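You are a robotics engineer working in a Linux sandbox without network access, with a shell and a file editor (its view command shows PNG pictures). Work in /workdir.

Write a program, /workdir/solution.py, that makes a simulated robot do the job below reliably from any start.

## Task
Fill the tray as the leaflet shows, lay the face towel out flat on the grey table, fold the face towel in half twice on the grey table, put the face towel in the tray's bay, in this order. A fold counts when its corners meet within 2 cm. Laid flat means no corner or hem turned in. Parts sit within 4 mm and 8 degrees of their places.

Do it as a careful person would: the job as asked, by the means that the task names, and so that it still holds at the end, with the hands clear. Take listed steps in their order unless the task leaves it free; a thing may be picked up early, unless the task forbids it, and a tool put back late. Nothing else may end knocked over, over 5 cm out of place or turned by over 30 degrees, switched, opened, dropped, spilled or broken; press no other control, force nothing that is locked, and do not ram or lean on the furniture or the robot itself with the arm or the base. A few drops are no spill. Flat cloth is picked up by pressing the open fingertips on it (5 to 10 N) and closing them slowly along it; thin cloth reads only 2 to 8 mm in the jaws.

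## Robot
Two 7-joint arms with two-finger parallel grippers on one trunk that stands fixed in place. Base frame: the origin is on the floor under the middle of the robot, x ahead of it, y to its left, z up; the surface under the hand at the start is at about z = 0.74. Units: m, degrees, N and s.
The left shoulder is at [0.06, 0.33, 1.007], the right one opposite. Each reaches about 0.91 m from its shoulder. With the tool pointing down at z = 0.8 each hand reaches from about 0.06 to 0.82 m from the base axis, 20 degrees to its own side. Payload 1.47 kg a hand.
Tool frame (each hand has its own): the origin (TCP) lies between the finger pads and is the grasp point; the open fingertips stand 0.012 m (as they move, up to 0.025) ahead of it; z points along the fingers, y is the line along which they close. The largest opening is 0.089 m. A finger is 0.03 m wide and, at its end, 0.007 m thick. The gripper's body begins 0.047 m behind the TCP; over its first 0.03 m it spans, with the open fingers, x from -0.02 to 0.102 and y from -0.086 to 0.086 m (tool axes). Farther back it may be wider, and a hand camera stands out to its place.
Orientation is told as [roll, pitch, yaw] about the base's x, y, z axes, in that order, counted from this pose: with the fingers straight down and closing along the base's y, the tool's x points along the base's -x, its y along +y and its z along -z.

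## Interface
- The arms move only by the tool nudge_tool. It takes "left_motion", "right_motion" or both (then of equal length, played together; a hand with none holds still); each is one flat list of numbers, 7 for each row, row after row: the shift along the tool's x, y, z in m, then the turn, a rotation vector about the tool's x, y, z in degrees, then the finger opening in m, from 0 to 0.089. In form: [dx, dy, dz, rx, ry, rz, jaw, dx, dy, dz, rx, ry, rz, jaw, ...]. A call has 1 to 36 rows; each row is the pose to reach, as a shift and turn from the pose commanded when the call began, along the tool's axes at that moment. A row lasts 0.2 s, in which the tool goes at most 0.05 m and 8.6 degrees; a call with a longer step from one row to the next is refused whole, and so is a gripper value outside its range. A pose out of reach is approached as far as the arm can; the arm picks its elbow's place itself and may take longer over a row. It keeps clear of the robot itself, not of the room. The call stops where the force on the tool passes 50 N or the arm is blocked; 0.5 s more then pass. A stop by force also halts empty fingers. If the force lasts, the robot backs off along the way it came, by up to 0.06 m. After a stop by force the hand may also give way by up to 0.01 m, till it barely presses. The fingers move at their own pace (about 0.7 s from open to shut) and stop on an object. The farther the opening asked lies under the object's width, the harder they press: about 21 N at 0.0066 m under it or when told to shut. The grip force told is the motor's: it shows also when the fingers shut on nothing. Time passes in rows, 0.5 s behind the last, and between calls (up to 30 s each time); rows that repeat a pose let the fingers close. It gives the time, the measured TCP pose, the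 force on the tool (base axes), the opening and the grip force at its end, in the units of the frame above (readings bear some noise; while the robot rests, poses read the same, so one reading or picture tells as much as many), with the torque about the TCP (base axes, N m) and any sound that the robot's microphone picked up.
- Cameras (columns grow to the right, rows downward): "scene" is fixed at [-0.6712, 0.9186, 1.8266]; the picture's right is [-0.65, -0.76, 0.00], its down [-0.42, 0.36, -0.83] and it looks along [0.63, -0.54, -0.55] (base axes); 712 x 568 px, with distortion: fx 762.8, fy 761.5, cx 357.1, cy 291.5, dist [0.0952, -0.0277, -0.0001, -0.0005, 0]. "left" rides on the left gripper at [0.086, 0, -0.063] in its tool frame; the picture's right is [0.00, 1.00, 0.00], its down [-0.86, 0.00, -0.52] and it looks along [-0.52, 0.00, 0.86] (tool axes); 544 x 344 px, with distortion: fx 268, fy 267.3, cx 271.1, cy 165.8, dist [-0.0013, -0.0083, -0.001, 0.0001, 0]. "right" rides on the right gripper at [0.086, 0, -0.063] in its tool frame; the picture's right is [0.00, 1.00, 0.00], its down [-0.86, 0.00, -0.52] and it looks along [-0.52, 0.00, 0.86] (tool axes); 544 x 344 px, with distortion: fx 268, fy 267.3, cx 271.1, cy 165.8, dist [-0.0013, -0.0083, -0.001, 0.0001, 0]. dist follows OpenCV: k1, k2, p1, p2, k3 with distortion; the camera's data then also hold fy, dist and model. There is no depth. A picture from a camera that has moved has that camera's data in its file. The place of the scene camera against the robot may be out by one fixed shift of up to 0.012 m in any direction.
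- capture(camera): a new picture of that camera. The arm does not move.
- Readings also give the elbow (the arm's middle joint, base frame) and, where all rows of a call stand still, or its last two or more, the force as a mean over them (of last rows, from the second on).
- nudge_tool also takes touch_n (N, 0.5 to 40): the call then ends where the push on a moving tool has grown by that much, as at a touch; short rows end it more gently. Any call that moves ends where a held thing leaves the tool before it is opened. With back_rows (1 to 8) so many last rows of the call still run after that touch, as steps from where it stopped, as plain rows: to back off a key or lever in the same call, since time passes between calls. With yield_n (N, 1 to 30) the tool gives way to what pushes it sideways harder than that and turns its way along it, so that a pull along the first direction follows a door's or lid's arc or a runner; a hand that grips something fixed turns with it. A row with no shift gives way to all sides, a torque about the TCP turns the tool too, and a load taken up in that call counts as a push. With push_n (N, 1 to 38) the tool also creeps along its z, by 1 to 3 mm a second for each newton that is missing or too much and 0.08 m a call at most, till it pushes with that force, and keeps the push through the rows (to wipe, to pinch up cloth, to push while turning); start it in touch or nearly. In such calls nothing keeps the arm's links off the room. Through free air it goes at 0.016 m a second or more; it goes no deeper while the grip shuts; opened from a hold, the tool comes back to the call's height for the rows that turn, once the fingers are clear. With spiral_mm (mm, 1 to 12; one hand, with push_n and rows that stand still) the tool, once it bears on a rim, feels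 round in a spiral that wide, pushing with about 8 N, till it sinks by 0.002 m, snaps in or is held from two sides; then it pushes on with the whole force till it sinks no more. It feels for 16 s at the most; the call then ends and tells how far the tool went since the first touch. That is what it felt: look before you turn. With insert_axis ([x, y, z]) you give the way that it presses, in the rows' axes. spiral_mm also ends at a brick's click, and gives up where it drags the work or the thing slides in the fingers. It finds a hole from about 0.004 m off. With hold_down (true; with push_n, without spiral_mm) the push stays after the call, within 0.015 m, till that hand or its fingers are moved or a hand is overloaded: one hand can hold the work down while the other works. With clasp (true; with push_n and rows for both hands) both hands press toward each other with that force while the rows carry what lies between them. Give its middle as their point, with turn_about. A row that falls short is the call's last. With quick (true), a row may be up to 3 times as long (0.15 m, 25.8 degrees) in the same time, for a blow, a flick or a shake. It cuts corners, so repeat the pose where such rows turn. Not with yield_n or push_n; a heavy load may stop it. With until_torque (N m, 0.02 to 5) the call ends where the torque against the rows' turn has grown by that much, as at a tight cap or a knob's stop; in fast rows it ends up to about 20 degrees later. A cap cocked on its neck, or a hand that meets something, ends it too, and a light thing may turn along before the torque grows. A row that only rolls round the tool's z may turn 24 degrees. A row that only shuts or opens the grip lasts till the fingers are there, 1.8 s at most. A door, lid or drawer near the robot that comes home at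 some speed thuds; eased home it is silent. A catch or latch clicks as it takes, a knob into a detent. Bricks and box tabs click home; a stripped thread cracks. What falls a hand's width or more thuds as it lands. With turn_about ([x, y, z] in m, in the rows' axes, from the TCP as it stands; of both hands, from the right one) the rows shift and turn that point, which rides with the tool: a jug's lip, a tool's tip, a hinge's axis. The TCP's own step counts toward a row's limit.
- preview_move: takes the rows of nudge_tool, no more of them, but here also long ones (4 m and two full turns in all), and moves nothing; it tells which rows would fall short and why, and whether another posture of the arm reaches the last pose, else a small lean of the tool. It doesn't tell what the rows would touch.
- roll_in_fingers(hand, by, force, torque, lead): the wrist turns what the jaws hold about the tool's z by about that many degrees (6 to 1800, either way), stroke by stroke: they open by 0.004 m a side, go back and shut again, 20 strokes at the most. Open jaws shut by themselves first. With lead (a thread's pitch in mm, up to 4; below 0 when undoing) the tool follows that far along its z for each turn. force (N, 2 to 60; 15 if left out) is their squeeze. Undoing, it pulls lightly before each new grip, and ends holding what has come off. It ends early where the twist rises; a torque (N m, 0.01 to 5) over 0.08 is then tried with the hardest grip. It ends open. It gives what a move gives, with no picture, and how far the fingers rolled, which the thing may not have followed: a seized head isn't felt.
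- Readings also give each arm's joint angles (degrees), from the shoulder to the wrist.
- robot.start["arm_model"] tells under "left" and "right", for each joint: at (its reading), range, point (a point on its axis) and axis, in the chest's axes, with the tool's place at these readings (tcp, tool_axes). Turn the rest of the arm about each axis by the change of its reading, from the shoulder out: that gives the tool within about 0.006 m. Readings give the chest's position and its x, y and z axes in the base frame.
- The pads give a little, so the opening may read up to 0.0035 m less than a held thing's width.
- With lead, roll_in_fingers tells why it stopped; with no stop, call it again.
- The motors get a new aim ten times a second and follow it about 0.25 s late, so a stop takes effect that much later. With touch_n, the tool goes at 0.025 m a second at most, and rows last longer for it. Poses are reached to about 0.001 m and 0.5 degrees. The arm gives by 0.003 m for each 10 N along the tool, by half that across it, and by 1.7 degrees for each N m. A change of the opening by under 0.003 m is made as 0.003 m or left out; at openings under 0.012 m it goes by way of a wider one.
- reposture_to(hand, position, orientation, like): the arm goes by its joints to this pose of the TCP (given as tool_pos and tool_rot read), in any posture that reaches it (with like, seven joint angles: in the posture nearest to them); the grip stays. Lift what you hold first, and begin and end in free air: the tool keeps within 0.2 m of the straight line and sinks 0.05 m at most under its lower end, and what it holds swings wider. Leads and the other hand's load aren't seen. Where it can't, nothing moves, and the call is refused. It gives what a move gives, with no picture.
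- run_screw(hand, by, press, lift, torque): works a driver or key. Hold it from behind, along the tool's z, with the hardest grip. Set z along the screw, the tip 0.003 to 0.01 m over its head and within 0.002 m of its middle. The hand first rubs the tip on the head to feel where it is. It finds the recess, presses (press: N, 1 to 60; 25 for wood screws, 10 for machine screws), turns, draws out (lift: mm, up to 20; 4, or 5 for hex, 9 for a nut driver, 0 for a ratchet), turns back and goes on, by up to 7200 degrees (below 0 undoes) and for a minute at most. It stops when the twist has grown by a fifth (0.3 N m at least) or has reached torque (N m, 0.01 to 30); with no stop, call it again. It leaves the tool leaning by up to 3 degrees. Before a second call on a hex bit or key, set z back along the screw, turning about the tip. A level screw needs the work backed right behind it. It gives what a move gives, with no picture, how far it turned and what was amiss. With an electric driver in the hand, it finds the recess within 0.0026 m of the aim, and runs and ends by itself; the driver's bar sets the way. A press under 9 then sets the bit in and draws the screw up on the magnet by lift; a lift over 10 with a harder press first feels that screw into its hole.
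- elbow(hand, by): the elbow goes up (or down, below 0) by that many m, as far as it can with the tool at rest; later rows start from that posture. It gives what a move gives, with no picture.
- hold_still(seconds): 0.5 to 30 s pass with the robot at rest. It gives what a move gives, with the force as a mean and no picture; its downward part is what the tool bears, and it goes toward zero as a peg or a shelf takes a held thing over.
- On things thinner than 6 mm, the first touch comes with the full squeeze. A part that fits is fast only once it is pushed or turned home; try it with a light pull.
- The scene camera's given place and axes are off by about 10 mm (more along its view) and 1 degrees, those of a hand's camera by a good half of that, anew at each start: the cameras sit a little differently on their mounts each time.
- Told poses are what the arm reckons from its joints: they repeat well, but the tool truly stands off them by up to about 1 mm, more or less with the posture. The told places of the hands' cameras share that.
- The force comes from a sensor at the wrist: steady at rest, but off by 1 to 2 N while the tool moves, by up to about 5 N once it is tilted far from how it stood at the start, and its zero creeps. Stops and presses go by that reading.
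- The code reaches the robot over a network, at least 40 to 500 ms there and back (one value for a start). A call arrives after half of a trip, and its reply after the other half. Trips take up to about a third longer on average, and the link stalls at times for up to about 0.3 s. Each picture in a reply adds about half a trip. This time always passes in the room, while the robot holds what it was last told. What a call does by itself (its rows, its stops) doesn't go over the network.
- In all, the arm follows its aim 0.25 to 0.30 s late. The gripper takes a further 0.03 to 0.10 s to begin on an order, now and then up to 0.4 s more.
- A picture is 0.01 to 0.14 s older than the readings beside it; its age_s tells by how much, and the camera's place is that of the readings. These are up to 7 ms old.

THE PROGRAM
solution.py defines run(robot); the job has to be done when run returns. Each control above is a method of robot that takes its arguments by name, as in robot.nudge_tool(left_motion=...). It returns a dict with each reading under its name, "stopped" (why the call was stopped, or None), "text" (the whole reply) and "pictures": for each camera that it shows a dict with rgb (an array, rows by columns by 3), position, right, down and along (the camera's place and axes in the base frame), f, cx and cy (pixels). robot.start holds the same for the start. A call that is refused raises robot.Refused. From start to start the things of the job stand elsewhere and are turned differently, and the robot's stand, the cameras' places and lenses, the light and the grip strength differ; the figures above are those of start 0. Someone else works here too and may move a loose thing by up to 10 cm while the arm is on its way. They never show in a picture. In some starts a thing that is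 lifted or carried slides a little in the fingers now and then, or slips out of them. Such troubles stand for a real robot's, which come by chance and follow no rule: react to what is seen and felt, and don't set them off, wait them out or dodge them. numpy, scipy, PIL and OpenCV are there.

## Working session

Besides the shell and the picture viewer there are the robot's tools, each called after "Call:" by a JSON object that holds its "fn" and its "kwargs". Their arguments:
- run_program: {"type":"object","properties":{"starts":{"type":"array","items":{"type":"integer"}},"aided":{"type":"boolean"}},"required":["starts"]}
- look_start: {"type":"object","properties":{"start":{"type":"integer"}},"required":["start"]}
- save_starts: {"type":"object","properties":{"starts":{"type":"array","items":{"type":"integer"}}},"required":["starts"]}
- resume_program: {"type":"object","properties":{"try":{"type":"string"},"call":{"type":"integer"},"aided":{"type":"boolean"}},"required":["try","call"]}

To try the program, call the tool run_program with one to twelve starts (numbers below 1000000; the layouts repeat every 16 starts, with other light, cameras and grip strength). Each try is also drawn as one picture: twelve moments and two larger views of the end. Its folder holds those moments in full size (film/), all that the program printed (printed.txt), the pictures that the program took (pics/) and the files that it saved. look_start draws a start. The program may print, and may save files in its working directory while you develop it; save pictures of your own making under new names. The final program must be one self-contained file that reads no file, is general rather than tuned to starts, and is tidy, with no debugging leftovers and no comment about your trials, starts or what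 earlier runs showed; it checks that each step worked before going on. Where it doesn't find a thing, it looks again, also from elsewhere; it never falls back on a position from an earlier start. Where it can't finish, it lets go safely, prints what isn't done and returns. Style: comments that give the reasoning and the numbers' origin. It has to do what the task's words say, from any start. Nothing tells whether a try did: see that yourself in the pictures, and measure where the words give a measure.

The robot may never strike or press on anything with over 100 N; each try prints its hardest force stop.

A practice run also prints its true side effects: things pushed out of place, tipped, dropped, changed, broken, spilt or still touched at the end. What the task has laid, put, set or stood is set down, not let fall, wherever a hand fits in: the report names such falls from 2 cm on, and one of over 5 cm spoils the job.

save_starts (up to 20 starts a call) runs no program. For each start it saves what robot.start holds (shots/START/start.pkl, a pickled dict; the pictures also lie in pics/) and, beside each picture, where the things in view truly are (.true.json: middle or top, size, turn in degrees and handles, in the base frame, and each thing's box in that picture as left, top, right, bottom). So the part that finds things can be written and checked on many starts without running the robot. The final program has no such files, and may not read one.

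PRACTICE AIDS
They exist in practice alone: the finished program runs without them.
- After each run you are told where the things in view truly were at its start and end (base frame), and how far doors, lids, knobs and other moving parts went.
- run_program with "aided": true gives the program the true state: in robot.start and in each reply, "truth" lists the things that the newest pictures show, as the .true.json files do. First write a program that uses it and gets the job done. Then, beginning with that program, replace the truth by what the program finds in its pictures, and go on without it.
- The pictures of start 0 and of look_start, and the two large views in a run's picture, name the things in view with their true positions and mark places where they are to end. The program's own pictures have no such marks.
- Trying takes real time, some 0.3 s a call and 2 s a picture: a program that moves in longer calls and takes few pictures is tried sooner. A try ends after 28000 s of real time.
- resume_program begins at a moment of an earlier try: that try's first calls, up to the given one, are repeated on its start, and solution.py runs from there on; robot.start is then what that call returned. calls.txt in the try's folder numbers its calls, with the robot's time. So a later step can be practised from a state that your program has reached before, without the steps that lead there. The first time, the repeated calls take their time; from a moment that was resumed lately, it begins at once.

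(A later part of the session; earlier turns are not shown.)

```bash
cd /workdir; cat src/45_cloth.py src/70_towel.py
```

```text
# ---------------------------------------------------------------------------------------
# Seeing the towel
# ---------------------------------------------------------------------------------------

SIDE, LAYER = 0.297, 0.006                    # the spread towel's side; the thickness of a layer

# A point of the outline that stands out. inward halves its angle; corner, 0 to 1, tells how
# much it looks like one of the towel's own corners and not like the end of a fold.
Vertex = namedtuple("Vertex", "point inward corner")


def fit_line(points):
    """A point of the best line through points, and its direction from the first to the last."""
    middle = points.mean(0)
    way = np.linalg.svd(points - middle, full_matrices=False)[2][0]
    return middle, way * np.sign(way @ (points[-1] - points[0]))


def meeting(one, other):
    """Where two level lines cross."""
    (a, u), (b, v) = one, other
    slant = np.cross(u, v)[2]
    return a + u * np.cross(b - a, v)[2] / (slant if abs(slant) > 1e-3 else 1e-3)


def sides_of(corners):
    """A quadrangle's sides: right, far, left, near."""
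    return np.linalg.norm(corners - np.roll(corners, -1, 0), axis=1)


def layer_ends(view, corner, outward):
    """Looks at an open corner of the folded towel from above. Gives the corners of the top layer
    and of the whole stack; outward holds the directions of the two edges that meet there."""
    steps = np.arange(-0.07, 0.025, 0.0005)
    grid = corner + steps[:, None, None] * outward[0] + steps[:, None] * outward[1]
    light = np.nan_to_num(view.at(np.log(view.light), grid))
    bare = ndimage.gaussian_filter(np.nan_to_num(view.at(view.purple, grid), nan=1.0), 2) < 0.5
    # A hem casts a sharp dark line. Shadows and the weave stay under a third of this steepness.
    falls = [ndimage.gaussian_filter(light, sigma, order) < -P.get('steep', 0.014)
             for sigma, order in (((1.5, 5), (1, 0)), ((5, 1.5), (0, 1)))]
    found = []
    for ends in ([bare | fall for fall in falls], [bare, bare]):
        first = [np.argmax(end, axis) for axis, end in enumerate(ends)]
        at = np.array([50, 50])
        for _ in range(4):                    # each edge is read 4 to 20 mm before the other one
            at = np.array([np.median(first[k][max(at[1 - k] - 40, 0):max(at[1 - k] - 8, 1)])
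                           for k in (0, 1)], int)
        found.append(grid[tuple(at)])
    return found


class Cloth:
    """The towel in views that differ by a shift of the camera. outline runs round it
    anticlockwise in 1 mm steps, or is None where they don't show it."""

    def __init__(self, views, around):
        self.views, self.outline, pitch = views, None, 0.001
        grid = plan_grid(around[:2] - 0.33, around[:2] + 0.33, pitch, TABLE + LAYER / 2)
        plans = [view.at(view.purple, grid) for view in views]
        plan = np.nan_to_num(np.fmin.reduce(plans))   # any view that sees past it rules it out
        solid = ndimage.binary_opening(ndimage.gaussian_filter(plan, 0.8) > 0.5)
        rims = cv2.findContours(np.uint8(solid), cv2.RETR_EXTERNAL, cv2.CHAIN_APPROX_NONE)[0]
        rim = max(rims, key=cv2.contourArea, default=None)
        if rim is None or cv2.contourArea(rim) * pitch ** 2 < 0.1 * SIDE ** 2:
            return
        self.share = cv2.contourArea(rim) * pitch ** 2 / SIDE ** 2
        points = ndimage.gaussian_filter1d(grid[rim[:, 0, 1], rim[:, 0, 0]], 1.0, axis=0, mode="wrap")
        if np.cross(points, np.roll(points, -1, 0))[:, 2].sum() < 0:
            points = points[::-1]
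        run = np.r_[0, np.cumsum(np.linalg.norm(np.diff(points, axis=0), axis=1))]
        self.outline = np.column_stack([np.interp(np.arange(0, run[-1], pitch), run, c) for c in points.T])
        self.middle = (self.outline.min(0) + self.outline.max(0)) / 2
        # The weave, freed from shading, for matching the views.
        self.weave = []
        for view in views:
            light = np.log(view.rgb.sum(2))
            fine = cv2.GaussianBlur(light, (0, 0), 0.7) - cv2.GaussianBlur(light, (0, 0), 3.0)
            self.weave.append(view.masked(fine / np.sqrt(cv2.GaussianBlur(fine ** 2, (0, 0), 3.0) + 1e-6)))

    def lift(self, point):
        """The point of the cloth that the view most nearly overhead shows at a place of the
        plan: along that ray, where a 16 mm patch of weave and outline agrees in all views."""
        seeing = [k for k, v in enumerate(self.views) if np.isfinite(v.at(v.purple, point))]
        first = min(seeing or [0], key=lambda k: span(self.views[k].place - point))
        eye, heights = self.views[first].place, TABLE + np.arange(-0.004, 0.08, 0.001)
        patch = point + plan_grid((-0.008, -0.008), (0.0081, 0.0081), 0.001, 0.0).reshape(-1, 3)
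        rays = eye + (patch - eye) * ((heights - eye[2]) / (point[2] - eye[2]))[:, None, None]
        weave = np.array([v.at(image, rays) for v, image in zip(self.views, self.weave)])
        purple = np.array([v.at(v.purple, rays) for v in self.views])
        misses = np.nan_to_num(((weave - weave[first]) * purple[first]) ** 2, nan=1.5)
        misses += np.nan_to_num(10 * (purple - purple[first]) ** 2)
        return rays[np.argmin(misses.sum((0, 2)))].mean(0)

    def stretch(self, first, last):
        return self.outline[np.arange(first, last) % len(self.outline)]

    @cached_property
    def vertices(self):
        """Where the outline turns by 30 degrees or more within 20 mm to each side."""
        before, after = (np.roll(self.outline, k, 0) - self.outline for k in (20, -20))
        bend = np.degrees(np.arctan2(np.cross(after, before)[:, 2], -np.sum(before * after, 1)))
        found = []
        for k in np.flatnonzero((bend > 30) & (bend == ndimage.maximum_filter1d(bend, 41, mode="wrap"))):
            sides = self.stretch(k - 36, k - 5), self.stretch(k + 6, k + 37)
            lines = [fit_line(side) for side in sides]
            angle = np.degrees(np.arccos(np.clip(-lines[0][1] @ lines[1][1], -1, 1)))
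            crooked = max(np.abs(np.cross(s - a, u)[:, 2]).max() for s, (a, u) in zip(sides, lines))
            blunt = span(meeting(*lines) - self.outline[k])
            inward = unit(lines[1][1] - lines[0][1])
            near, far = (self.lift(self.outline[k] + inward * d) for d in (0.012, 0.028))
            # A corner is square, sharp, straight-sided and one layer high.
            odd = [(angle - 90) / 20, max(blunt - 0.002, 0) / 0.005, crooked / 0.004,
                   max(near[2] - TABLE - LAYER - 0.002, 0) / 0.003, max(far[2] - TABLE - LAYER, 0) / 0.016]
            found.append(Vertex(near - inward * 0.012, inward, float(np.exp(-np.sum(np.square(odd)) / 2))))
            self.notes = getattr(self, 'notes', []) + [(angle, blunt * 1e3, crooked * 1e3, (near[2] - TABLE) * 1e3, (far[2] - TABLE) * 1e3)]  #DEV
        return found

    def quadrangle(self):
        """The corners of the four lines that the outline follows, anticlockwise from the near
        right one, and how far the outline strays from those lines."""
        box = cv2.boxPoints(cv2.minAreaRect(np.float32(self.outline[:, :2])))
        ends = sorted(np.argmin(np.linalg.norm(self.outline[:, :2] - b, axis=1)) for b in box)
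        ends.append(ends[0] + len(self.outline))
        if np.diff(ends).min() < 40:
            return None, 1.0
        sides = [self.stretch(a, b) for a, b in zip(ends, ends[1:])]
        lines = [fit_line(side[8:-8]) for side in sides]
        corners = np.array([meeting(lines[k - 1], lines[k]) for k in range(4)])
        stray = max(np.abs(np.cross(s - a, u)[:, 2]).max() for s, (a, u) in zip(sides, lines))
        stray = max(stray, *(span(c - s[0]) for c, s in zip(corners, sides)))
        return np.roll(corners, -np.argmin(corners[:, 0] + corners[:, 1]), 0), stray

    def flat(self):
        """The corners if it lies spread out, else None. Cloth does not stretch, so a ridge or a
        turned-in hem shows as a short side, and a turned-in corner as a dent."""
        corners, stray = self.quadrangle()
        log('  quad', corners is not None and rnd(sides_of(corners)), 'stray %.4f share %.3f' % (stray, self.share))  #DEV
        return corners if stray < 0.0075 and sides_of(corners).min() > SIDE - 0.008 else None

    def relief(self, corners):
        """The cloth's height over the table within a quadrangle, in 1 mm steps from its first
        corner, ahead and to the left: where the weave of all views agrees best."""
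        steps = np.round(sides_of(corners)[:2] * 1000).astype(int)
        grid = np.linspace(*np.linspace(corners[[0, 3]], corners[[1, 2]], steps[0]).swapaxes(0, 1),
                           steps[1], axis=1)
        heights, misses = np.arange(0.0, 0.05, 0.001), []
        for height in heights:
            grid[..., 2] = TABLE + height
            weave = [view.at(image, grid) for view, image in zip(self.views, self.weave)]
            pairs = np.square(np.subtract(weave, np.roll(weave, 1, 0)))
            # Where no two views see a point, it counts as a poor match.
            miss = (np.nansum(pairs, 0) + 0.4) / (np.isfinite(pairs).sum(0) + 0.3)
            misses.append(ndimage.gaussian_filter(miss, 3.0))
        return heights[np.argmin(misses, 0)]

# ---------------------------------------------------------------------------------------
# Handling the towel
# ---------------------------------------------------------------------------------------

AHEAD, LEFTWARD = np.eye(3)[:2]
INWARD = {"left": -LEFTWARD, "right": LEFTWARD}

# How a hand takes cloth: the inner finger comes down on it at point, the outer one beside it.
# inward runs from the outer finger to the inner one.
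Nip = namedtuple("Nip", "point inward yaw jaw roll")


class Towel:
    """Looking at the towel, taking hold of it and letting it go."""

    def __init__(self, room):
        self.room, self.arms = room, room.arms
        self.place = np.array([room.edge + 0.2, room.tray.y + 0.33, TABLE])   # where to look first

    def views(self, target, distance, shifts):
        """Views of the left hand, all turned alike so that they match well."""
        first = self.room.vantage("left", target + np.r_[shifts[0], 0.0], distance)
        self.room.travel({"left": first, "right": self.room.parking("right")})
        views = [self.arms.look("left")]
        for shift in shifts[1:]:
            self.arms.go({"left": first._replace(tip=first.tip + np.r_[np.subtract(shift, shifts[0]), 0.0])})
            views.append(self.arms.look("left"))
        return views

    def look(self, distance=0.34):
        """The towel from around its middle. The shifts also look past the fingers."""
        for attempt in range(6):
            shifts = np.array([[0.03, 0.05], [-0.08, 0.0], [0.03, -0.05]]) * distance / 0.34
            cloth = Cloth(self.views(self.place, distance, shifts), self.place)
            if cloth.outline is None:         # look farther along the table, then over the tray
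                self.place = self.place + LEFTWARD * (0.2, -0.45, 0.25)[attempt % 3]
                continue
            off, self.place = span(cloth.middle - self.place), at_height(cloth.middle, TABLE)
            if off < 0.07:
                return cloth
        raise Unfinished("the towel was not found")

    def poised(self, hand, nip):
        """The pose in which a nip's fingers meet the cloth, or None if it is out of reach.
        The roll lowers the outer finger. A lean for reach goes about the closing line, so that
        both fingertips still touch, and the hand moves over to bring their low ends to the nip."""
        for pitch in sorted(range(-30, 31, 3), key=abs):
            axes = leaned(facing(nip.yaw, nip.roll, bearing(nip.inward)), pitch, nip.yaw)
            across = axes[:, 1] * np.sign(axes[:, 1] @ nip.inward)
            over = heading(nip.yaw) * np.clip(pitch / 15, -1, 1) * 0.008
            pose = Pose(nip.point + over - across * nip.jaw / 2, axes, nip.jaw)
            if in_reach(hand, pose) and in_reach(hand, raised(pose, 0.11)):
                return pose
        return None

    def clear(self, pose):
        """Whether the hand has room to come down at a pose, as far as the fingers may sink."""
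        low = pose._replace(tip=at_height(pose.tip, TABLE + TRAY_FLOOR))
        return min(self.room.gap(*hand_balls(raised(low, h))) for h in (0.0, 0.03, 0.06)) > 0.003

    def can_take(self, hand, nip):
        """Whether a nip is in reach and has room, with the outer finger on the table."""
        pose = self.poised(hand, nip)
        return bool(pose and twist_ok(hand, pose, 30) and self.clear(pose)
                    and (nip.point - nip.inward * nip.jaw)[0] > self.room.edge)

    def holds(self, hand):
        return self.arms.shut[hand] and self.arms.width(hand) > 0.0012   # cloth reads 2 mm or more

    def touch(self, poses):
        """Brings hands over poses and sets their open fingertips on the cloth there."""
        self.room.travel({hand: at_least(pose, OVER_ALL) for hand, pose in poses.items()})
        self.arms.go({hand: raised(pose, 0.02) for hand, pose in poses.items()}, step=0.025)
        for hand, pose in poses.items():
            down = pose._replace(tip=at_height(pose.tip, TABLE - 0.008))
            self.arms.go({hand: down}, step=0.005, touch_n=3.0)

    def gather(self, ways, push):
        """Shuts the jaws along the cloth under a push. A hand with a way moves along it by as
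        much as its fingers close, so that one of them stays put. Tells if all hold cloth."""
        rows = {}
        for hand, way in ways.items():
            here = self.arms.pose(hand)
            closing = [opened(here, jaw) for jaw in np.r_[np.linspace(here.jaw, 0.004, 7)[1:], 0, 0]]
            rows[hand] = [p._replace(tip=p.tip + way * (here.jaw - max(p.jaw, 0.004)) / 2)
                          for p in closing]
        self.arms.play(rows, push_n=push)
        self.arms.shut.update(dict.fromkeys(ways, True))
        for hand in ways: log('  pinch', hand, 'end %.4f w %.4f' % (self.arms.pose(hand).tip[2] - TABLE, self.arms.width(hand)), devtowel(self.arms, hand))  #DEV
        return all(self.holds(hand) for hand in ways)

    def take(self, nips):
        """Pinches the towel's edge: the outer finger scoops it up against the inner one, and
        the cloth beyond does not move. Two hands shut together, or one would pull the edge from
        under the other. 7 N is the middle of the push that cloth needs."""
        if not all(self.can_take(hand, nip) for hand, nip in nips.items()):
            log('  NO ROOM', nips)  #DEV
            return False
        self.touch({hand: self.poised(hand, nip) for hand, nip in nips.items()})
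        return self.gather({hand: nip.inward for hand, nip in nips.items()}, 7.0)

    def carry(self, ways, step=0.025, **options):
        """Moves hands that hold cloth through ways of (tip, axes). Tells if they still hold it."""
        ways = {hand: [reaching(hand, tip, axes, 0.0) for tip, axes in way] for hand, way in ways.items()}
        self.arms.go(ways, step, 6.0, **options)
        return all(self.holds(hand) for hand in ways)

    def let_go(self, hands, away):
        """Opens the jaws and lifts them, a little toward the side where the held edge belongs."""
        for hand in hands:
            self.arms.shut[hand] = False
        self.arms.play({hand: [opened(self.arms.pose(hand), 0.04)] * 2 for hand in hands})
        ways = {}
        for hand in hands:
            here = self.arms.pose(hand)
            ways[hand] = [at_least(here._replace(tip=here.tip + away * 0.02), z) for z in (TABLE + 0.05, OVER_ALL)]
            ways[hand] = [reaching(hand, *pose) for pose in ways[hand]]
        self.arms.go(ways, step=0.02)

    def trail(self, hand):
        """Hangs the towel from one hand, which undoes its crumples, and draws it out along
        the table toward the tray. It hangs 0.42 long at most: its diagonal."""
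        end = np.array([self.room.edge + 0.19, self.room.tray.y + TRAY_HALF[1] + 0.065, TABLE])
        here, axes = self.arms.pose(hand), facing(180)
        if self.carry({hand: [(at_least(here, TABLE + 0.12).tip, here.axes), (end + [0, 0.45, 0.44], axes)]}, 0.03):
            self.carry({hand: [(end + [0, 0.07, 0.045], axes), (end + UP * 0.012, axes)]})
        self.let_go([hand], -LEFTWARD)
        self.place = end + LEFTWARD * 0.18

    def give_up(self):
        """A nip has missed or slipped: a hand that still has the towel aloft lays it down."""
        log('  GIVE UP', [self.arms.width(h) for h in HANDS])  #DEV
        holding = [hand for hand in HANDS if self.holds(hand)]
        if holding and self.arms.pose(holding[0]).tip[2] > TABLE + 0.03:
            free = OTHER[holding[0]]
            self.let_go([free], -INWARD[free])
            self.room.park(free)
            self.trail(holding[0])
        else:
            self.let_go(HANDS, np.zeros(3))

    def pluck(self, point):
        """Pinches up the top layer alone, with narrow jaws and a light push, lifts the towel
        straight off whatever it lies on, and draws it out. That undoes folds."""
        yaws = bearing(point - SHOULDER["left"]) + np.arange(60, 301, 30)
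        poses = [reaching("left", at_height(point, TABLE + 0.02), facing(yaw), 0.03) for yaw in yaws]
        pose = best_of((min(self.room.gap(*hand_balls(p)), 0.02)
                        - 1e-5 * abs(wrist_twist("left", p) - 180), p) for p in poses)[1]
        self.touch({"left": raised(pose, 0.03)})
        if self.gather({"left": np.zeros(3)}, 5.0):
            self.carry({"left": [(at_height(point, TABLE + 0.4), pose.axes)]})
        self.give_up()


class Spreader(Towel):
    """Lays the towel flat. Hung between two points of its hem, a sheet falls into two plain
    layers, and then its corners show. Hung between two neighbouring corners, it falls into one."""

    SLANT = 20.0                              # the fingers point inward, as the cloth pulls them

    def nips(self, hand, vertex):
        """The ways to pinch a vertex, each after its cost. 28 mm in, a corner is wider than
        the finger. Closing along the line that halves it, and upright, holds best."""
        found = []
        for askew in (0, -18, 18, -35, 35):
            inward = heading(bearing(vertex.inward) + askew)
            for by in (90, -90):
                nip = Nip(vertex.point + vertex.inward * 0.028, inward, bearing(inward) + by, 0.05, 6.0)
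                if self.can_take(hand, nip):
                    tilt = self.poised(hand, nip).axes[2, 0]
                    found.append(((tilt / 0.6) ** 2 + (askew / 120) ** 2, nip))
        return found

    def hoist(self, nips):
        """The ways (tip, axes) from two nips to where the towel hangs across the table."""
        left, right = (nips[hand].point for hand in HANDS)
        line, width = bearing(left - right), max(span(left - right) - 0.015, 0.19)
        first = level(left + right) / 2
        last = np.array([self.room.edge + 0.2, self.room.tray.y + TRAY_HALF[1] + 0.25, 0.0])
        ways = {hand: [] for hand in HANDS}
        for f, height in ((0.0, 0.07), (0.15, 0.18), (0.4, 0.28), (0.7, 0.34), (1.0, 0.35)):
            now = line + f * wrap(90 - line)
            for hand, side in zip(HANDS, (0, 180)):
                # The jaws come to close across the line between the hands, by the least turn.
                yaw = nips[hand].yaw + f * wrap(90 - line) - f * wrap(2 * (nips[hand].yaw - line)) / 2
                tip = first + f * (last - first) + heading(now + side) * width / 2
                ways[hand].append((at_height(tip, TABLE + height),
                                   facing(yaw, self.SLANT * min(1, 0.5 + f), now + side + 180)))
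        return ways

    def best_pair(self, vertices):
        """The best two vertices to lift: their score, their nips, and whether both are corners."""
        options = [(-9.0, None, False)]
        easy = {hand: [(v, *option) for v in vertices for option in self.nips(hand, v)] for hand in HANDS}
        for one, left_cost, left in easy["left"]:
            for other, right_cost, right in easy["right"]:
                apart, line = span(one.point - other.point), bearing(one.point - other.point)
                # Corners over a side apart are opposite ones: they leave the other two in one place.
                score = (one.corner + other.corner - left_cost - right_cost
                         - (wrap(line - 90) / 180) ** 2 - 4 * max(0.0, SIDE - 0.02 - apart)
                         - max(0.0, apart - SIDE - 0.02) * (1 + 14 * one.corner * other.corner))
                if apart > 0.17 and abs(wrap(line - 90)) < 110 and score > -0.5:
                    options.append((score, {"left": left, "right": right}, min(one.corner, other.corner) > 0.6))
        options.sort(key=lambda option: -option[0])
        return next(option for option in options if option[1] is None or self.workable(option[1]))

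    def workable(self, nips):
        poses = {hand: [self.poised(hand, nips[hand])] + [reaching(hand, *w, 0.0) for w in way]
                 for hand, way in self.hoist(nips).items()}
        for hand in HANDS:
            twists = [wrist_twist(hand, pose) for pose in poses[hand]]
            if not all(twist_ok(hand, p, 30) for p in poses[hand]) or np.abs(np.diff(twists)).max() > 120:
                return False
        return min(map(hands_gap, poses["left"], poses["right"])) > 0.015

    def site(self, by_hem):
        """Where to lay the towel: its middle's y, and the x at which the hands end and begin.
        It goes as near the tray as lets the left hand pinch its near corner upright: that takes
        0.25 between wrist and shoulder. Held by other than a hem, it needs more room all round."""
        aside, rim = (0.235, 0.06) if by_hem else (0.27, 0.10)
        for y in self.room.tray.y + TRAY_HALF[1] + np.arange(aside, 0.38, 0.01):
            depth = self.room.depth(y - 0.17, y + 0.17)
            near = max(self.room.edge + rim, min(0.365, depth - 0.35))
            if span([near - 0.045, y + 0.13, 0.0] - SHOULDER["left"]) > 0.25:
                break
        return y, near, min(depth + 0.005, near + 0.365)

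    def spread(self, nips, corners):
        """Lifts the towel by two nips, pulls it taut and lays it down toward the robot."""
        ways = self.hoist(nips)
        axes = {hand: ways[hand][-1][1] for hand in HANDS}
        middle = (ways["left"][-1][0] + ways["right"][-1][0]) / 2

        def both(points, width):
            return {hand: [(p - INWARD[hand] * width / 2, axes[hand]) for p in points] for hand in HANDS}

        def apart():
            return span(self.arms.pose("left").tip - self.arms.pose("right").tip)

        if not (self.take(nips) and self.carry(ways) and self.carry(both([middle], 0.42), 0.002, touch_n=3.0)):
            return self.give_up()
        width = apart() - 0.006
        log('  stretched', rnd(apart()), rnd(self.arms.force('left'), 1), rnd(self.arms.force('right'), 1), [self.arms.width(h) for h in HANDS], devtowel(self.arms, 'left'))  #DEV
        y, near, far = self.site(corners and width < SIDE)
        # The lower hem touches at a height of 0.29. It tucks under unless it trails behind the
        # hands then, as it does in the first half swing (0.45 s) after they start from rest.
        for way, step in ((((far, 0.35),), 0.022), (((far, 0.312),), 0.007),
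                          (((near + 0.035, 0.03), (near, 0.012)), 0.03)):
            if not self.carry(both([np.array([x, y, TABLE + z]) for x, z in way], width), step):
                return self.give_up()
        self.let_go(HANDS, -AHEAD)
        self.place = np.array([near + 0.13, y, TABLE])

    def flatten(self, suits):
        """Gives the corners of the towel once it lies flat in a place that suits."""
        spreads = 2                           # a heap is drawn out first
        for _ in range(24):
            cloth = self.look()
            corners = cloth.flat()
            devcloth(cloth, cloth.vertices)  #DEV
            if corners is not None and suits(corners):
                return corners
            score, nips, both = self.best_pair(cloth.vertices)
            log('pair %.2f' % score, nips and {h: (rnd(n.point), round(n.yaw)) for h, n in nips.items()})  #DEV
            if nips and (both or cloth.share > 0.9 or spreads < 2):
                self.spread(nips, both)
                spreads += 1
                continue
            spreads = 0
            score, nip = best_of([(-9.0, None)] + [
                (v.corner + 2 * span(v.point - cloth.middle) - cost - 1e-3 * abs(wrap(nip.yaw - 180)), nip)
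                for v in cloth.vertices for cost, nip in self.nips("left", v)])
            log('trail %.2f' % score, nip and (rnd(nip.point), round(nip.yaw)))  #DEV
            if nip is None:
                self.pluck(cloth.outline.mean(0))
            elif self.take({"left": nip}):
                self.trail("left")
            else:
                self.give_up()
        raise Unfinished("the towel could not be laid flat")
```

```bash
cd /workdir; cat src/80_fold.py dev/hooks.py dev/h1.py dev/build.sh dev/sum1.sh dev/e11.py
```

```text
class Folder(Spreader):
    """Folds the flat towel's near half over its far half, then the right half over the left,
    and draws it into the tray's bay. Quadrangles run anticlockwise from the near right corner."""

    # The way of a held edge: the share of its travel, and its height over the end. A flatter
    # arc rolls the bend along and drags the lower half; a higher one would lift that half.
    ARC = ((0.03, 0.03), (0.12, 0.063), (0.3, 0.097), (0.5, 0.11), (0.7, 0.095), (0.85, 0.063),
           (0.94, 0.03), (1.0, 0.0))

    def arc(self, hand, end, lean=0.0):
        """The way (tip, axes) over to an end, the fingers leaning back as the cloth trails."""
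        here = self.arms.pose(hand)
        yaw, back = yaw_and_swing(here.axes)[0], bearing(here.tip - end)
        return [(at_height(here.tip + f * (end - here.tip), end[2] + rise),
                 facing(yaw, lean * min(1.0, f / 0.7), back)) for f, rise in self.ARC]

    def open_one_side(self, hands, toward, jaw):
        """Opens the jaws while the hands shift so that only the finger on that side moves."""
        rows = {}
        for hand in hands:
            here, width = self.arms.pose(hand), self.arms.width(hand)
            across = here.axes[:, 1] * np.sign(here.axes[:, 1] @ toward)
            rows[hand] = [Pose(here.tip + across * (j - width) / 2, here.axes, j)
                          for j in np.r_[np.linspace(width, jaw, 6)[1:], jaw]]
            self.arms.shut[hand] = False
        self.arms.play(rows)

    def withdraw(self, hands, shifts):
        poses = {hand: self.arms.pose(hand) for hand in hands}
        self.arms.go({hand: [reaching(hand, p.tip + shift, p.axes, p.jaw) for shift in shifts]
                      for hand, p in poses.items()}, step=0.013)

    def first_nips(self, flat):
        """The near corners, far enough in for the whole 30 mm wide finger."""
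        ahead = unit(flat[1] + flat[2] - flat[0] - flat[3])
        return {hand: Nip(corner + ahead * 0.024 + np.cross(UP, ahead) * side * 0.02, ahead,
                          bearing(ahead) - 90 * side, 0.042, 6.0)
                for hand, corner, side in (("left", flat[3], -1), ("right", flat[0], 1))}

    def second_nip(self, half):
        """The middle of the right edge, deep enough for both layers."""
        leftward = unit(half[2] - half[1])
        point = half[1] + unit(half[0] - half[1]) * P.get('ex', 0.07) + leftward * 0.036
        return Nip(point + UP * LAYER, leftward, bearing(leftward) + 90, 0.056, 10.0)

    def suits(self, flat):
        """Whether the hands have reach and room for both folds where the towel lies."""
        nips = self.first_nips(flat)
        ahead = nips["left"].inward
        for hand, nip in nips.items():
            end = reaching(hand, nip.point + ahead * (SIDE - 0.025), facing(nip.yaw), 0.04)
            if not (self.can_take(hand, nip) and self.clear(end)):
                log('  does not suit', hand, self.can_take(hand, nip), rnd(flat))  #DEV
                return False
        log('  suits?', rnd(bearing(ahead), 1), self.can_take("left", self.second_nip(flat - LEFTWARD * 0.01)), [rnd(self.poised(h, n).axes[2, 0], 2) for h, n in nips.items()])  #DEV
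        return (abs(wrap(bearing(ahead) - self.room.tray.yaw)) < 12
                and self.can_take("left", self.second_nip(flat - LEFTWARD * 0.01)))

    def first(self, flat):
        """Two hands bring the near corners over the far ones."""
        nips = self.first_nips(flat)
        if not self.take(nips):
            return False
        # The held hem falls about 20 mm beyond the fingers. It is set 5 mm to the left, because
        # the second fold pushes it out again: as the inner layer, it has the shorter way round.
        ahead, ways = nips["left"].inward, {}
        leftward = np.cross(UP, ahead)
        for hand, near, far, short in (("left", flat[3], flat[2], 0.019),
                                       ("right", flat[0], flat[1], 0.024)):
            aside = (self.arms.pose(hand).tip - near) @ leftward + 0.005
            end = far - ahead * short + leftward * aside
            ways[hand] = self.arc(hand, at_height(end, TABLE + 0.015))
        if not self.carry(ways, 0.016):
            return False
        layers('  end1', 1)  #DEV
        rec(stage='end1', tips=[self.arms.pose(h).tip for h in HANDS])  #DEV
        self.open_one_side(HANDS, ahead, P.get('jaw1', 0.045))
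        self.withdraw(HANDS, (UP * 0.02, UP * 0.1))
        self.place = flat.mean(0) + ahead * SIDE / 4
        return True

    def second(self, half):
        """The left hand brings the right edge over the left one; the right hand can't reach."""
        nip = self.second_nip(half)
        if not self.take({"left": nip}):
            return False
        # The fingers go to their mirror image. The edge slides 4 mm less beyond them than it
        # was taken in, and sags 7 mm toward its heavier, folded end.
        leftward = nip.inward
        end = nip.point + leftward * (2 * (half.mean(0) - nip.point) @ leftward + P.get('long2', 0.004))
        end = at_height(end + np.cross(leftward, UP) * P.get('skew2', 0.007), TABLE + 0.024)
        if not self.carry({"left": self.arc("left", end, 50.0)}, 0.016):
            return False
        layers('  end2')  #DEV
        rec(stage='end2', tips=[self.arms.pose('left').tip], ends=end)  #DEV
        self.open_one_side(["left"], -leftward, 0.035)
        self.withdraw(["left"], (leftward * 0.035 + UP * 0.003, leftward * 0.06 + UP * 0.1))
        self.place = half.mean(0) + leftward * SIDE / 4
        return True

    def stow(self, quarter):
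        """Draws the towel by its closed edge over the tray's low wall. Hanging, its layers
        would slide on each other, and so they would in the sharp bend under upright fingers."""
        tray, inward = self.room.tray, np.cross(UP, unit(quarter[1] - quarter[0]))
        point = at_height(quarter[:2].mean(0) + inward * 0.042, TABLE + 3.5 * LAYER)
        yaw = bearing(inward) + 90
        if not self.take({"left": Nip(point, inward, yaw, 0.064, 12.0)}):
            return False
        layers('  pinched')  #DEV
        u, v, _ = tray.local(self.arms.pose("left").tip)
        lane, wall, end = BAY_U - 0.005, TRAY_HALF[1], -0.046
        # Off the table; into line with the bay; over the wall; down, and upright again.
        way = (((u, v - 0.01, 0.03), yaw, 18), ((lane + 0.02, v - 0.07, 0.035), yaw - 20, 36),
               ((lane - 0.005, wall + 0.085, 0.05), tray.yaw + 175, 36),
               ((lane, wall - 0.04, 0.05), tray.yaw + 180, 36),
               ((lane, wall - 0.09, 0.04), tray.yaw + 180, 36),
               ((lane, end, 0.03), tray.yaw + 180, 36), ((lane, end + 0.01, 0.024), tray.yaw + 180, 0))
        if not self.carry({"left": [(tray.world(p), facing(yaw, lean, yaw + 90))
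                                    for p, yaw, lean in way]}, 0.012):
            return False
        self.open_one_side(["left"], heading(tray.yaw - 90), 0.055)
        self.withdraw(["left"], (UP * 0.02, UP * 0.1))
        self.place = tray.world([BAY_U, 0.0, 0.0])
        return True

    def inspect(self, layers, under, floor, slack):
        """The corners of a towel folded into that many layers, and whether the fold is true.
        A long top layer reaches past under, the lowest layer's far left and far right corner.
        A short or turned-back one bares lower layers. Both make the outline too large."""
        cloth = self.look(0.26 if layers == 2 else 0.22)
        corners, stray = cloth.quadrangle()
        devcloth(cloth); rec(stage=(1 if layers == 2 else 3 if floor else 2), quad=corners, stray=stray); devlayers(layers, floor)  #DEV
        if stray > 0.015:
            return None, False
        right, far, left, near = sides_of(corners)
        relief = cloth.relief(corners) - floor
        top = np.median(relief[40:-40, 40:-40])
        low = relief < top - LAYER / 2
        bare = max(low[-30:, :30].mean(), low[-30:, -30:].mean(), low[:30, -30:].mean() * (layers == 4))
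        heaped = np.mean(relief[20:-20, 20:-20] > top + 2 * LAYER)
        if layers == 2:
            over = np.max((corners - under)[1:3] @ unit(corners[1] - corners[0]))
            large = max(right, left, far / 2 - 0.004) - 0.152
        else:
            over = 0.0 if under is None else np.max((corners - under)[2:] @ unit(corners[2] - corners[1]))
            large = max(right, left, far - 0.005, near) - 0.160
        good = (abs(top - layers * LAYER + 0.002) < LAYER - 0.001 and bare < 0.4 and heaped < 0.18
                and over < 0.012 + slack and large < slack / 2)
        log('  VERDICT', good, 'sides', rnd(sides_of(corners) * 1e3, 0), 'stray %.0f top %.0f bare %.2f heaped %.2f over %.0f large %.1f' % (stray * 1e3, top * 1e3, bare, heaped, over * 1e3, large * 1e3))  #DEV
        return corners, good
# ======== development hooks (not part of the final program) ========
import os, pickle, time, re
LOG = open('log.txt', 'w')
_m = re.search(r'start(\d+)', os.getcwd()); START = int(_m.group(1)) if _m else 0
DEV = {'n': 0, 'truth': None, 'arms': None}
def rnd(a, n=3): return np.round(np.asarray(a, float), n).tolist()
def log(*a):
    t = DEV['arms'].now['t'] if DEV['arms'] else 0
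    print('[%d %.0fs]' % (DEV['n'], t), *a, file=LOG, flush=True)
def truth():
    t = DEV['truth']
    return None if t is None else {x['name']: x for x in (t['things'] if isinstance(t, dict) else t)}
_call, _go = Arms.call, Arms.go
def call(self, control, **k):
    DEV['arms'] = self
    try:
        r = _call(self, control, **k)
    except Exception as e:
        log('REFUSED', control, e); raise
    DEV['n'] += 1
    if 'truth' in r: DEV['truth'] = r['truth']
    if control!='capture': print(DEV['n'],r['left_joint angles'],r['right_joint angles'],r['left_tool_pos'],r['right_tool_pos'],file=open('joints.txt','a'))
    for h in HANDS:
        e = r.get(h + '_elbow')
        if e is not None and control != 'capture' and e[2] < .92: log('LOW ELBOW', h, e, r[h + '_joint angles'])
    if r.get('stopped') and 'as was asked' not in r['stopped']: log('STOP', r['stopped'][:150])
    for l in r['text'].split('\n'):
        if 'out of reach' in l or 'sound' in l.lower() or 'heard' in l.lower(): log('TEXT', l[:220], self.now['left_joint angles'] if l.startswith('left') else self.now['right_joint angles'])
    if control == 'capture':
        h = k['camera']; p = dict(r['pictures'][h]); p['truth'] = truth(); p['hand'] = h
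        if h != 'scene': p['mount'] = self.mount[h].copy(); p['pose'] = tuple(self.pose(h))
        pickle.dump(p, open('p%03d_%s.pkl' % (DEV['n'], h), 'wb'))
    return r
Arms.call = call

TN=dict(zip([p.name for p in PARTS],['small soap dish','round guest soap','foot soak jar','lip balm stick','body oil bottle','bath foam bottle']))
def devpart(arms,what,part,foot,share,*more):
    T=truth(); t=T.get(TN[part.name]) if T else None
    log(what,part.name,rnd(foot),'share %.2f'%share,'' if t is None else 'true-est %s tilt %s'%(rnd((np.array(t['centre'])-UP*part.height/2-foot)*1e3,1),t.get('tilt')),*more)

def true_corners():
    T=truth(); t=T and T.get('face towel'); return None if not t else np.array(t['own_corners'])
def devtowel(arms,hand):
    C=true_corners()
    if C is None: return ''
    d=C-arms.pose(hand).tip; k=np.argmin(np.linalg.norm(d,axis=1)); return 'corner%d %s'%(k,rnd(d[k]*1e3,0))
def devcloth(cloth,vertices=()):
    C=true_corners(); DEV['look']=DEV.get('look',0)+1
    log('LOOK',DEV['look'],'share %.2f'%cloth.share,'' if C is None else ('open',truth()['face towel']['lies_open'],'sides',rnd(np.linalg.norm(C-np.roll(C,1,0),axis=1))))
    v=cloth.views[1]; g=plan_grid(cloth.middle[:2]-.24,cloth.middle[:2]+.24,.0012,TABLE+.003)[::-1,::-1]
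    ims=[np.stack([w.at(w.masked(w.rgb[...,k]),g) for k in (2,1,0)],-1) for w in cloth.views]
    im=ims[1]
    for o in (ims[0],ims[2]): im=np.where(np.isnan(im),o,im)
    im=np.ascontiguousarray(np.clip(np.nan_to_num(im)*130,0,255).astype(np.uint8)); px=lambda p:(int((g[0,0,1]-p[1])/.0012),int((g[0,0,0]-p[0])/.0012))
    cv2.polylines(im,[np.array([px(p) for p in cloth.outline[::3]])],True,(0,255,0),1)
    for i,x in enumerate(vertices):
        cv2.line(im,px(x.point),px(x.point+x.inward*.028),(255,255,255),1); cv2.putText(im,'%.2f'%x.corner,tuple(np.array(px(x.point-x.inward*.018))+[-14,4]),0,.42,(0,0,0),1,cv2.LINE_AA)
        print(START,DEV['look'],rnd(cloth.notes[i],1),round(x.corner,2),None if C is None else round(1e3*min(span(c-x.point) for c in C)),file=open('vertices.txt','a'))
    for c in ([] if C is None else C): cv2.circle(im,px(c),4,(0,255,255),1)
    cv2.putText(im,'%d/%d %.2f'%(START,DEV['look'],cloth.share),(3,392),0,.6,(0,255,255),2); cv2.imwrite('look%02d.png'%DEV['look'],im)

def restore(robot,folder):
    import glob,ast
    a=Arms(robot); DEV['truth']=robot.start.get('truth'); DEV['arms']=a; room=Room(a)
    for h in HANDS: a.mount[h][:]=pickle.load(open(sorted(glob.glob('/workdir/runs/%s/p*_%s.pkl'%(folder,h)))[-1],'rb'))['mount']
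    m=re.search(r'tray (\[.*?\]) edge (\S+) leaflet (\[.*?\])',open('/workdir/runs/%s/log.txt'%folder).read())
    room.tray=Spot(*ast.literal_eval(m[1])); room.edge=float(m[2]); room.leaflet=Spot(*ast.literal_eval(m[3]))
    return a,room
def counter():
    f='/workdir/tmp/counter'; n=int(open(f).read()); open(f,'w').write(str(n+1)); return n
P={}
def name_corners(flat):
    C=true_corners()
    if C is not None: DEV['order']=[int(np.argmin([span(c-f) for c in C])) for f in flat]; DEV['flat']=C[DEV['order']]
def layers(tag,n=2):
    C=true_corners()
    if C is None or 'order' not in DEV: return
    nr,fr,fl,nl=C[DEV['order']]; mm=lambda v:[int(round(x*1e3)) for x in v]
    if n==1: log(tag,'R',mm(nr-fr),'L',mm(nl-fl))
    else:
        S=[fl,nl,nr,fr] if not P.get('M') else [nl,fl,fr,nr]; R=turn(UP*DEV.get('spin',0)); log(tag,*sum([['L%d'%(k+1),mm((S[k]-S[0])@R)] for k in (1,2,3)],[]),'max %d'%(1e3*max(span(p-q) for p in S for q in S)))
REC=[]
def rec(**k):
    C=true_corners(); k.update(start=START,n=DEV['n'],P=dict(P),spin=DEV.get('spin',0),true=None if C is None or 'order' not in DEV else C[DEV['order']],order=DEV.get('order')); REC.append(k); pickle.dump(REC,open('rec.pkl','wb'))
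_look=Spreader.look
def look(self,*a):
    if self.arms.now['t']>P.get('cap',640) and 'CAP' in globals(): raise Unfinished('time cap')
    return _look(self,*a)
Spreader.look=look
def devlayers(n,floor): layers('FOLD1' if n==2 else 'STOW' if floor else 'FOLD2',1 if n==2 else 2)
def cycle(F):
    flat=F.flatten(F.suits); DEV['spin']=0; name_corners(flat); log('CYCLE',P); rec(stage=0,quad=flat); P['cap']=9999
    if not F.first(flat): log('FAIL1'); return F.give_up()
    half,ok=F.inspect(2,flat,0,0)
    if half is None or not F.second(half): log('FAIL2'); return F.give_up()
    q,ok=F.inspect(4,half,0,0)
    if q is None or not F.stow(q): log('FAIL3'); return F.give_up()
    return F.inspect(4,None,TRAY_FLOOR,0)[0]
def run(robot):
    a=Arms(robot); DEV['truth']=robot.start.get('truth'); room=Room(a); room.survey(); F=Folder(room); k=START//16
    P.update(jaw1=[.03,.045][k%2])
    try:
        while a.now['t']<340:
            P['cap']=470; q=cycle(F)
            if q is not None and a.now['t']<340: F.pluck(q[2]+unit(q[0]-q[2])*.045); P.update(jaw1=.075-P['jaw1'])
    except Unfinished as e: log('UNFINISHED',e)
CAP=1
#!/bin/sh
cd /workdir; cat src/*.py dev/hooks.py dev/$1.py > solution.py; python3 -c "import solution" && rm -f log.txt
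for d in runs/$1_start*; do echo "$d $(grep -o 'LOOK [0-9]* share [0-9.]*\|^.*] trail\|stretched [0-9.]*\|GIVE UP\|UNFINISHED.*\|] flat\|LOW ELBOW\|REFUSED' $d/log.txt | sed 's/LOOK [0-9]* share //; s/.*] trail/T/; s/stretched /S/' | uniq | tr '\n' ' ') $(tail -1 $d/log.txt | cut -d']' -f1)"; done
def run(robot):
    a=Arms(robot); DEV['truth']=robot.start.get('truth'); room=Room(a)
    try:
        room.survey(); Filler(room).run()
    except Unfinished as e: print('UNFINISHED',e); log('UNFINISHED',e)
```

```bash
cd /workdir; cat tmp/v2.py; cat tmp/t7.py; cat tmp/t8.py; cat dev/load.py; cat dev/looks.py; cat dev/mock.py; cat tmp/dry.py
```

```text
import sys; sys.path.insert(0,'/workdir/dev')
from load import *
import cv2
from mont import mont
ims=[]; stage=int(sys.argv[2]); S.P['steep']=float(sys.argv[3])
for d in sorted(glob.glob('/workdir/runs/%s_start*'%sys.argv[1])):
    try: R=pickle.load(open(d+'/rec.pkl','rb'))
    except Exception: continue
    for r in R:
        if r['stage']==stage:
            vs,_=views_at(d,r['n']); T=r['true']; q=r['quad']; c=S.at_height(q[2],.74+.021+.006*(stage==3)); a=S.unit(q[2]-q[3]); out=np.array([a,np.cross(S.UP,a)]); txt=d[-3:]
            for v in (vs[0],vs[2]):
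                top,stack=S.layer_ends(v,c,out); TP=v.on_plane(v.project(T),c[2])
                txt+='  T err %s U err %s'%(np.round(out@(top-TP[1])*1e3),np.round(((stack-TP)@out.T).min(0)*1e3))
                g=S.plan_grid(c[:2]-[.07,.07],c[:2]+[.03,.03],.0005,c[2])[::-1,::-1]
                im=np.nan_to_num(v.at(v.rgb.mean(2),g)); m=np.median(im[100:,100:]); im=np.clip((im/m-.55)*330,0,255).astype(np.uint8); im=cv2.cvtColor(im,cv2.COLOR_GRAY2BGR)
                px=lambda p:(int((g[0,0,1]-p[1])/.0005),int((g[0,0,0]-p[0])/.0005))
                for k,col in zip((2,3,0,1),((255,0,0),(0,255,0),(0,255,255),(0,0,255))): cv2.circle(im,px(TP[k]),2,col,-1)
                cv2.circle(im,px(top),5,(0,0,255),1); cv2.circle(im,px(stack),5,(255,255,0),1)
                cv2.putText(im,d[-3:],(2,195),0,.45,(255,0,255),1); ims.append(im)
            print(txt)
mont(ims,'/workdir/tmp/m.png',8,.9)
import sys,glob,pickle,re,numpy as np,ast
rows=[]
for run in sys.argv[1:]:
  for d in sorted(glob.glob('/workdir/runs/%s_start*'%run)):
    try: R=pickle.load(open(d+'/rec.pkl','rb'))
    except Exception: continue
    L=open(d+'/log.txt').read()
    J={int(l.split()[0]):[np.array(ast.literal_eval(x)) for x in re.findall(r'\[.*?\]',l)] for l in open(d+'/joints.txt')}
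    for i,r in enumerate(R):
        if r['stage']==0 and i+2<len(R) and R[i+1]['stage']=='end1' and R[i+2]['stage']==1:
            e,h=R[i+1],R[i+2]; flat=r['quad']; T0=r['true']; ah=(flat[1]+flat[2]-flat[0]-flat[3]); ah/=np.linalg.norm(ah); le=np.cross([0,0,1],ah); M=np.array([ah,le,[0,0,1]]).T
            pins=[(m[2],float(m[4]),m[5],int(m[1]),float(m[3])) for m in re.finditer(r'\[(\d+) \d+s\]   pinch (\w+) end (\S+) w (\S+) corner\d (.*)',L) if r['n']<int(m[1])<e['n']]
            for k,(hand,n,f) in enumerate((('left',3,2),('right',0,1))):
                w=[p for p in pins if p[0]==hand][0]; mm=lambda v:np.round(v@M*1e3).astype(int)
                print('%3d'%mm(h['true'][n]-e['tips'][k])[0],d[-12:],hand[0],'w %.1f z %.1f'%(w[1]*1e3,w[4]*1e3),w[2].replace('.0',''),'| tcp-corner before',mm(J[w[3]-1][2+k]-T0[n]),'after',mm(J[w[3]][2+k]-T0[n]),'side %.0f z0 %.0f'%(1e3*np.linalg.norm(T0[n]-T0[f]),1e3*(T0[n][2]-.74)),'| low moved',mm(e['true'][f]-T0[f])[0],mm(h['true'][f]-T0[f])[0],'| err',mm(h['true'][n]-h['true'][f]))
import sys,glob,pickle,re,numpy as np,ast
for run in sys.argv[1:]:
  for d in sorted(glob.glob('/workdir/runs/%s_start*'%run)):
    try: R=pickle.load(open(d+'/rec.pkl','rb'))
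    except Exception: continue
    L=open(d+'/log.txt').read()
    J={int(l.split()[0]):[np.array(ast.literal_eval(x)) for x in re.findall(r'\[.*?\]',l)] for l in open(d+'/joints.txt')}
    for i,r in enumerate(R):
        if r['stage']==1 and i+2<len(R) and R[i+1]['stage']=='end2' and R[i+2]['stage']==2:
            e,h=R[i+1],R[i+2]; q=r['quad']; T0=r['true']; le=q[2]-q[1]; le/=np.linalg.norm(le); ah=np.cross(le,[0,0,1]); M=np.array([ah,le,[0,0,1]]).T
            w=[(m[2],float(m[4]),m[5],int(m[1]),float(m[3])) for m in re.finditer(r'\[(\d+) \d+s\]   pinch (\w+) end (\S+) w (\S+) corner\d (.*)',L) if r['n']<int(m[1])<e['n']][0]
            mm=lambda v:np.round(v@M*1e3).astype(int); s=lambda v:'(%3d %3d %3d)'%tuple(mm(v)); s2=lambda v:'(%3d %3d)'%tuple(mm(v)[:2])
            t=e['tips'][0]; F=h['true']; E=e['true']
            print('%3d'%mm(F[1]-F[2])[1],d[-12:].replace('_start',' '),'w %4.1f'%(w[1]*1e3),'nip-fr',s2(J[w[3]][2]-T0[1]),'nr-fr',s2(T0[0]-T0[1]),'| held L4',s(E[1]-t),'L3',s(E[0]-t),'landed L4',s2(F[1]-t),'L3',s2(F[0]-t),'| L1 moved',s2(F[2]-T0[2]),'tip-L1',s2(t-T0[2]),'| L4',s2(F[1]-F[2]),'L3',s2(F[0]-F[2]),'L2',s2(F[3]-F[2]))
import sys,glob,pickle,re,numpy as np
sys.path[:0]=['/workdir','/workdir/dev']
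import solution as S
S.log=lambda *a:None
def views_at(d,n,count=3):
    fs=[f for f in sorted(glob.glob(d+'/p*_left.pkl')) if int(f.split('/p')[-1].split('_')[0])<=n][-count:]
    ps=[pickle.load(open(f,'rb')) for f in fs]
    return [S.View(p,p['mount'],None) for p in ps],(ps[-1]['truth'] or {}).get('face towel')
def looks(run):
    for d in sorted(glob.glob('/workdir/runs/%s_start*'%run)):
        for m in re.finditer(r'\[(\d+) \d+s\] LOOK (\d+) share (\S+)',open(d+'/log.txt').read()):
            yield d,int(m[1]),int(m[2]),float(m[3])
import sys,glob,cv2,re
sys.path.insert(0,'/workdir/dev')
from mont import mont
fs=[f for a in sys.argv[3:] for f in sorted(glob.glob('runs/'+a+'/look*.png') if '/' not in a else glob.glob('runs/'+a+'.png'))]
mont([cv2.imread(f) for f in fs],'tmp/m.png',int(sys.argv[1]),float(sys.argv[2]))
import numpy as np
from scipy.spatial.transform import Rotation as R
FD=np.diag([-1.,1,-1])
class Mock:
    class Refused(Exception): pass
    def __init__(s):
        s.p={'left':np.array([.43,.15,1.03]),'right':np.array([.47,-.3,1.03])}; s.A={h:FD.copy() for h in s.p}; s.w={h:.089 for h in s.p}; s.t=0; s.start=s.reply()
    def reply(s):
        r={'t':s.t,'stopped':None,'text':''}
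        for h in s.p:
            sh=np.array([.06,.33 if h=='left' else -.33]); b=np.degrees(np.arctan2(*(s.p[h][:2]-sh)[::-1])); x=-s.A[h][:,0]; yaw=np.degrees(np.arctan2(x[1],x[0]))
            j=((yaw-b)%360-180)*(1 if h=='left' else -1)
            r.update({h+'_tool_pos':s.p[h].copy(),h+'_tool_rot':R.from_matrix(s.A[h]@FD).as_euler('xyz',degrees=True),h+'_width':s.w[h],h+'_ft_force':[0,0,0],h+'_joint angles':[0,0,0,0,0,0,j]})
        return r
    def nudge_tool(s,**k):
        for h in s.p:
            if h+'_motion' in k:
                rows=np.array(k[h+'_motion']).reshape(-1,7); assert len(rows)<=36; prev=np.zeros(7)
                for r in rows:
                    d=np.linalg.norm(r[:3]-prev[:3]); a=np.degrees((R.from_rotvec(prev[3:6],degrees=True).inv()*R.from_rotvec(r[3:6],degrees=True)).magnitude())
                    if d>.05 or a>8.6: raise s.Refused('row %.3f %.1f'%(d,a))
                    prev=r
                s.p[h]=s.p[h]+s.A[h]@r[:3]; s.A[h]=s.A[h]@R.from_rotvec(r[3:6],degrees=True).as_matrix(); s.w[h]=max(r[6],.008); n=len(rows)
        s.t+=.2*n+.8; return s.reply()
    def reposture_to(s,hand,position,orientation,like): s.p[hand]=np.array(position); s.A[hand]=R.from_euler('xyz',orientation,degrees=True).as_matrix()@FD; print('reposture'); return s.reply()
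import sys; sys.path[:0]=['/workdir','/workdir/dev']
from mock import Mock
import solution as s
from solution import *
s.LOG=sys.stdout
for tray,edge,lf in ((Spot(.445,-.166,0),.25,.652),(Spot(.445,-.166,0),.25,.684),(Spot(.395,-.118,0),.2,.628),(Spot(.595,-.066,0),.4,.804),(Spot(.444,-.267,0),.25,.688),(Spot(.495,-.216,0),.3,.705)):
  a=Arms(Mock()); a.look=lambda h:None; room=Room(a); room.tray=tray; room.edge=edge; room.leaflet=Spot(lf,tray.y+.28,0); F=Folder(room); y,x,far=F.site(True); print('SITE',tray,rnd([y,x,far])); x-=.02
  flat=np.array([[x,y-.15,.743],[x+.3,y-.15,.743],[x+.3,y+.15,.743],[x,y+.15,.743]])
  print(F.suits(flat),F.first(flat)); half=flat.copy(); half[[0,3],0]+=.15; print(F.second(half)); q=half.copy(); q[[0,1],1]+=.15
  print(F.stow(q)); F.pluck(tray.world([0,.04,0])); print(a.now['t'])
```

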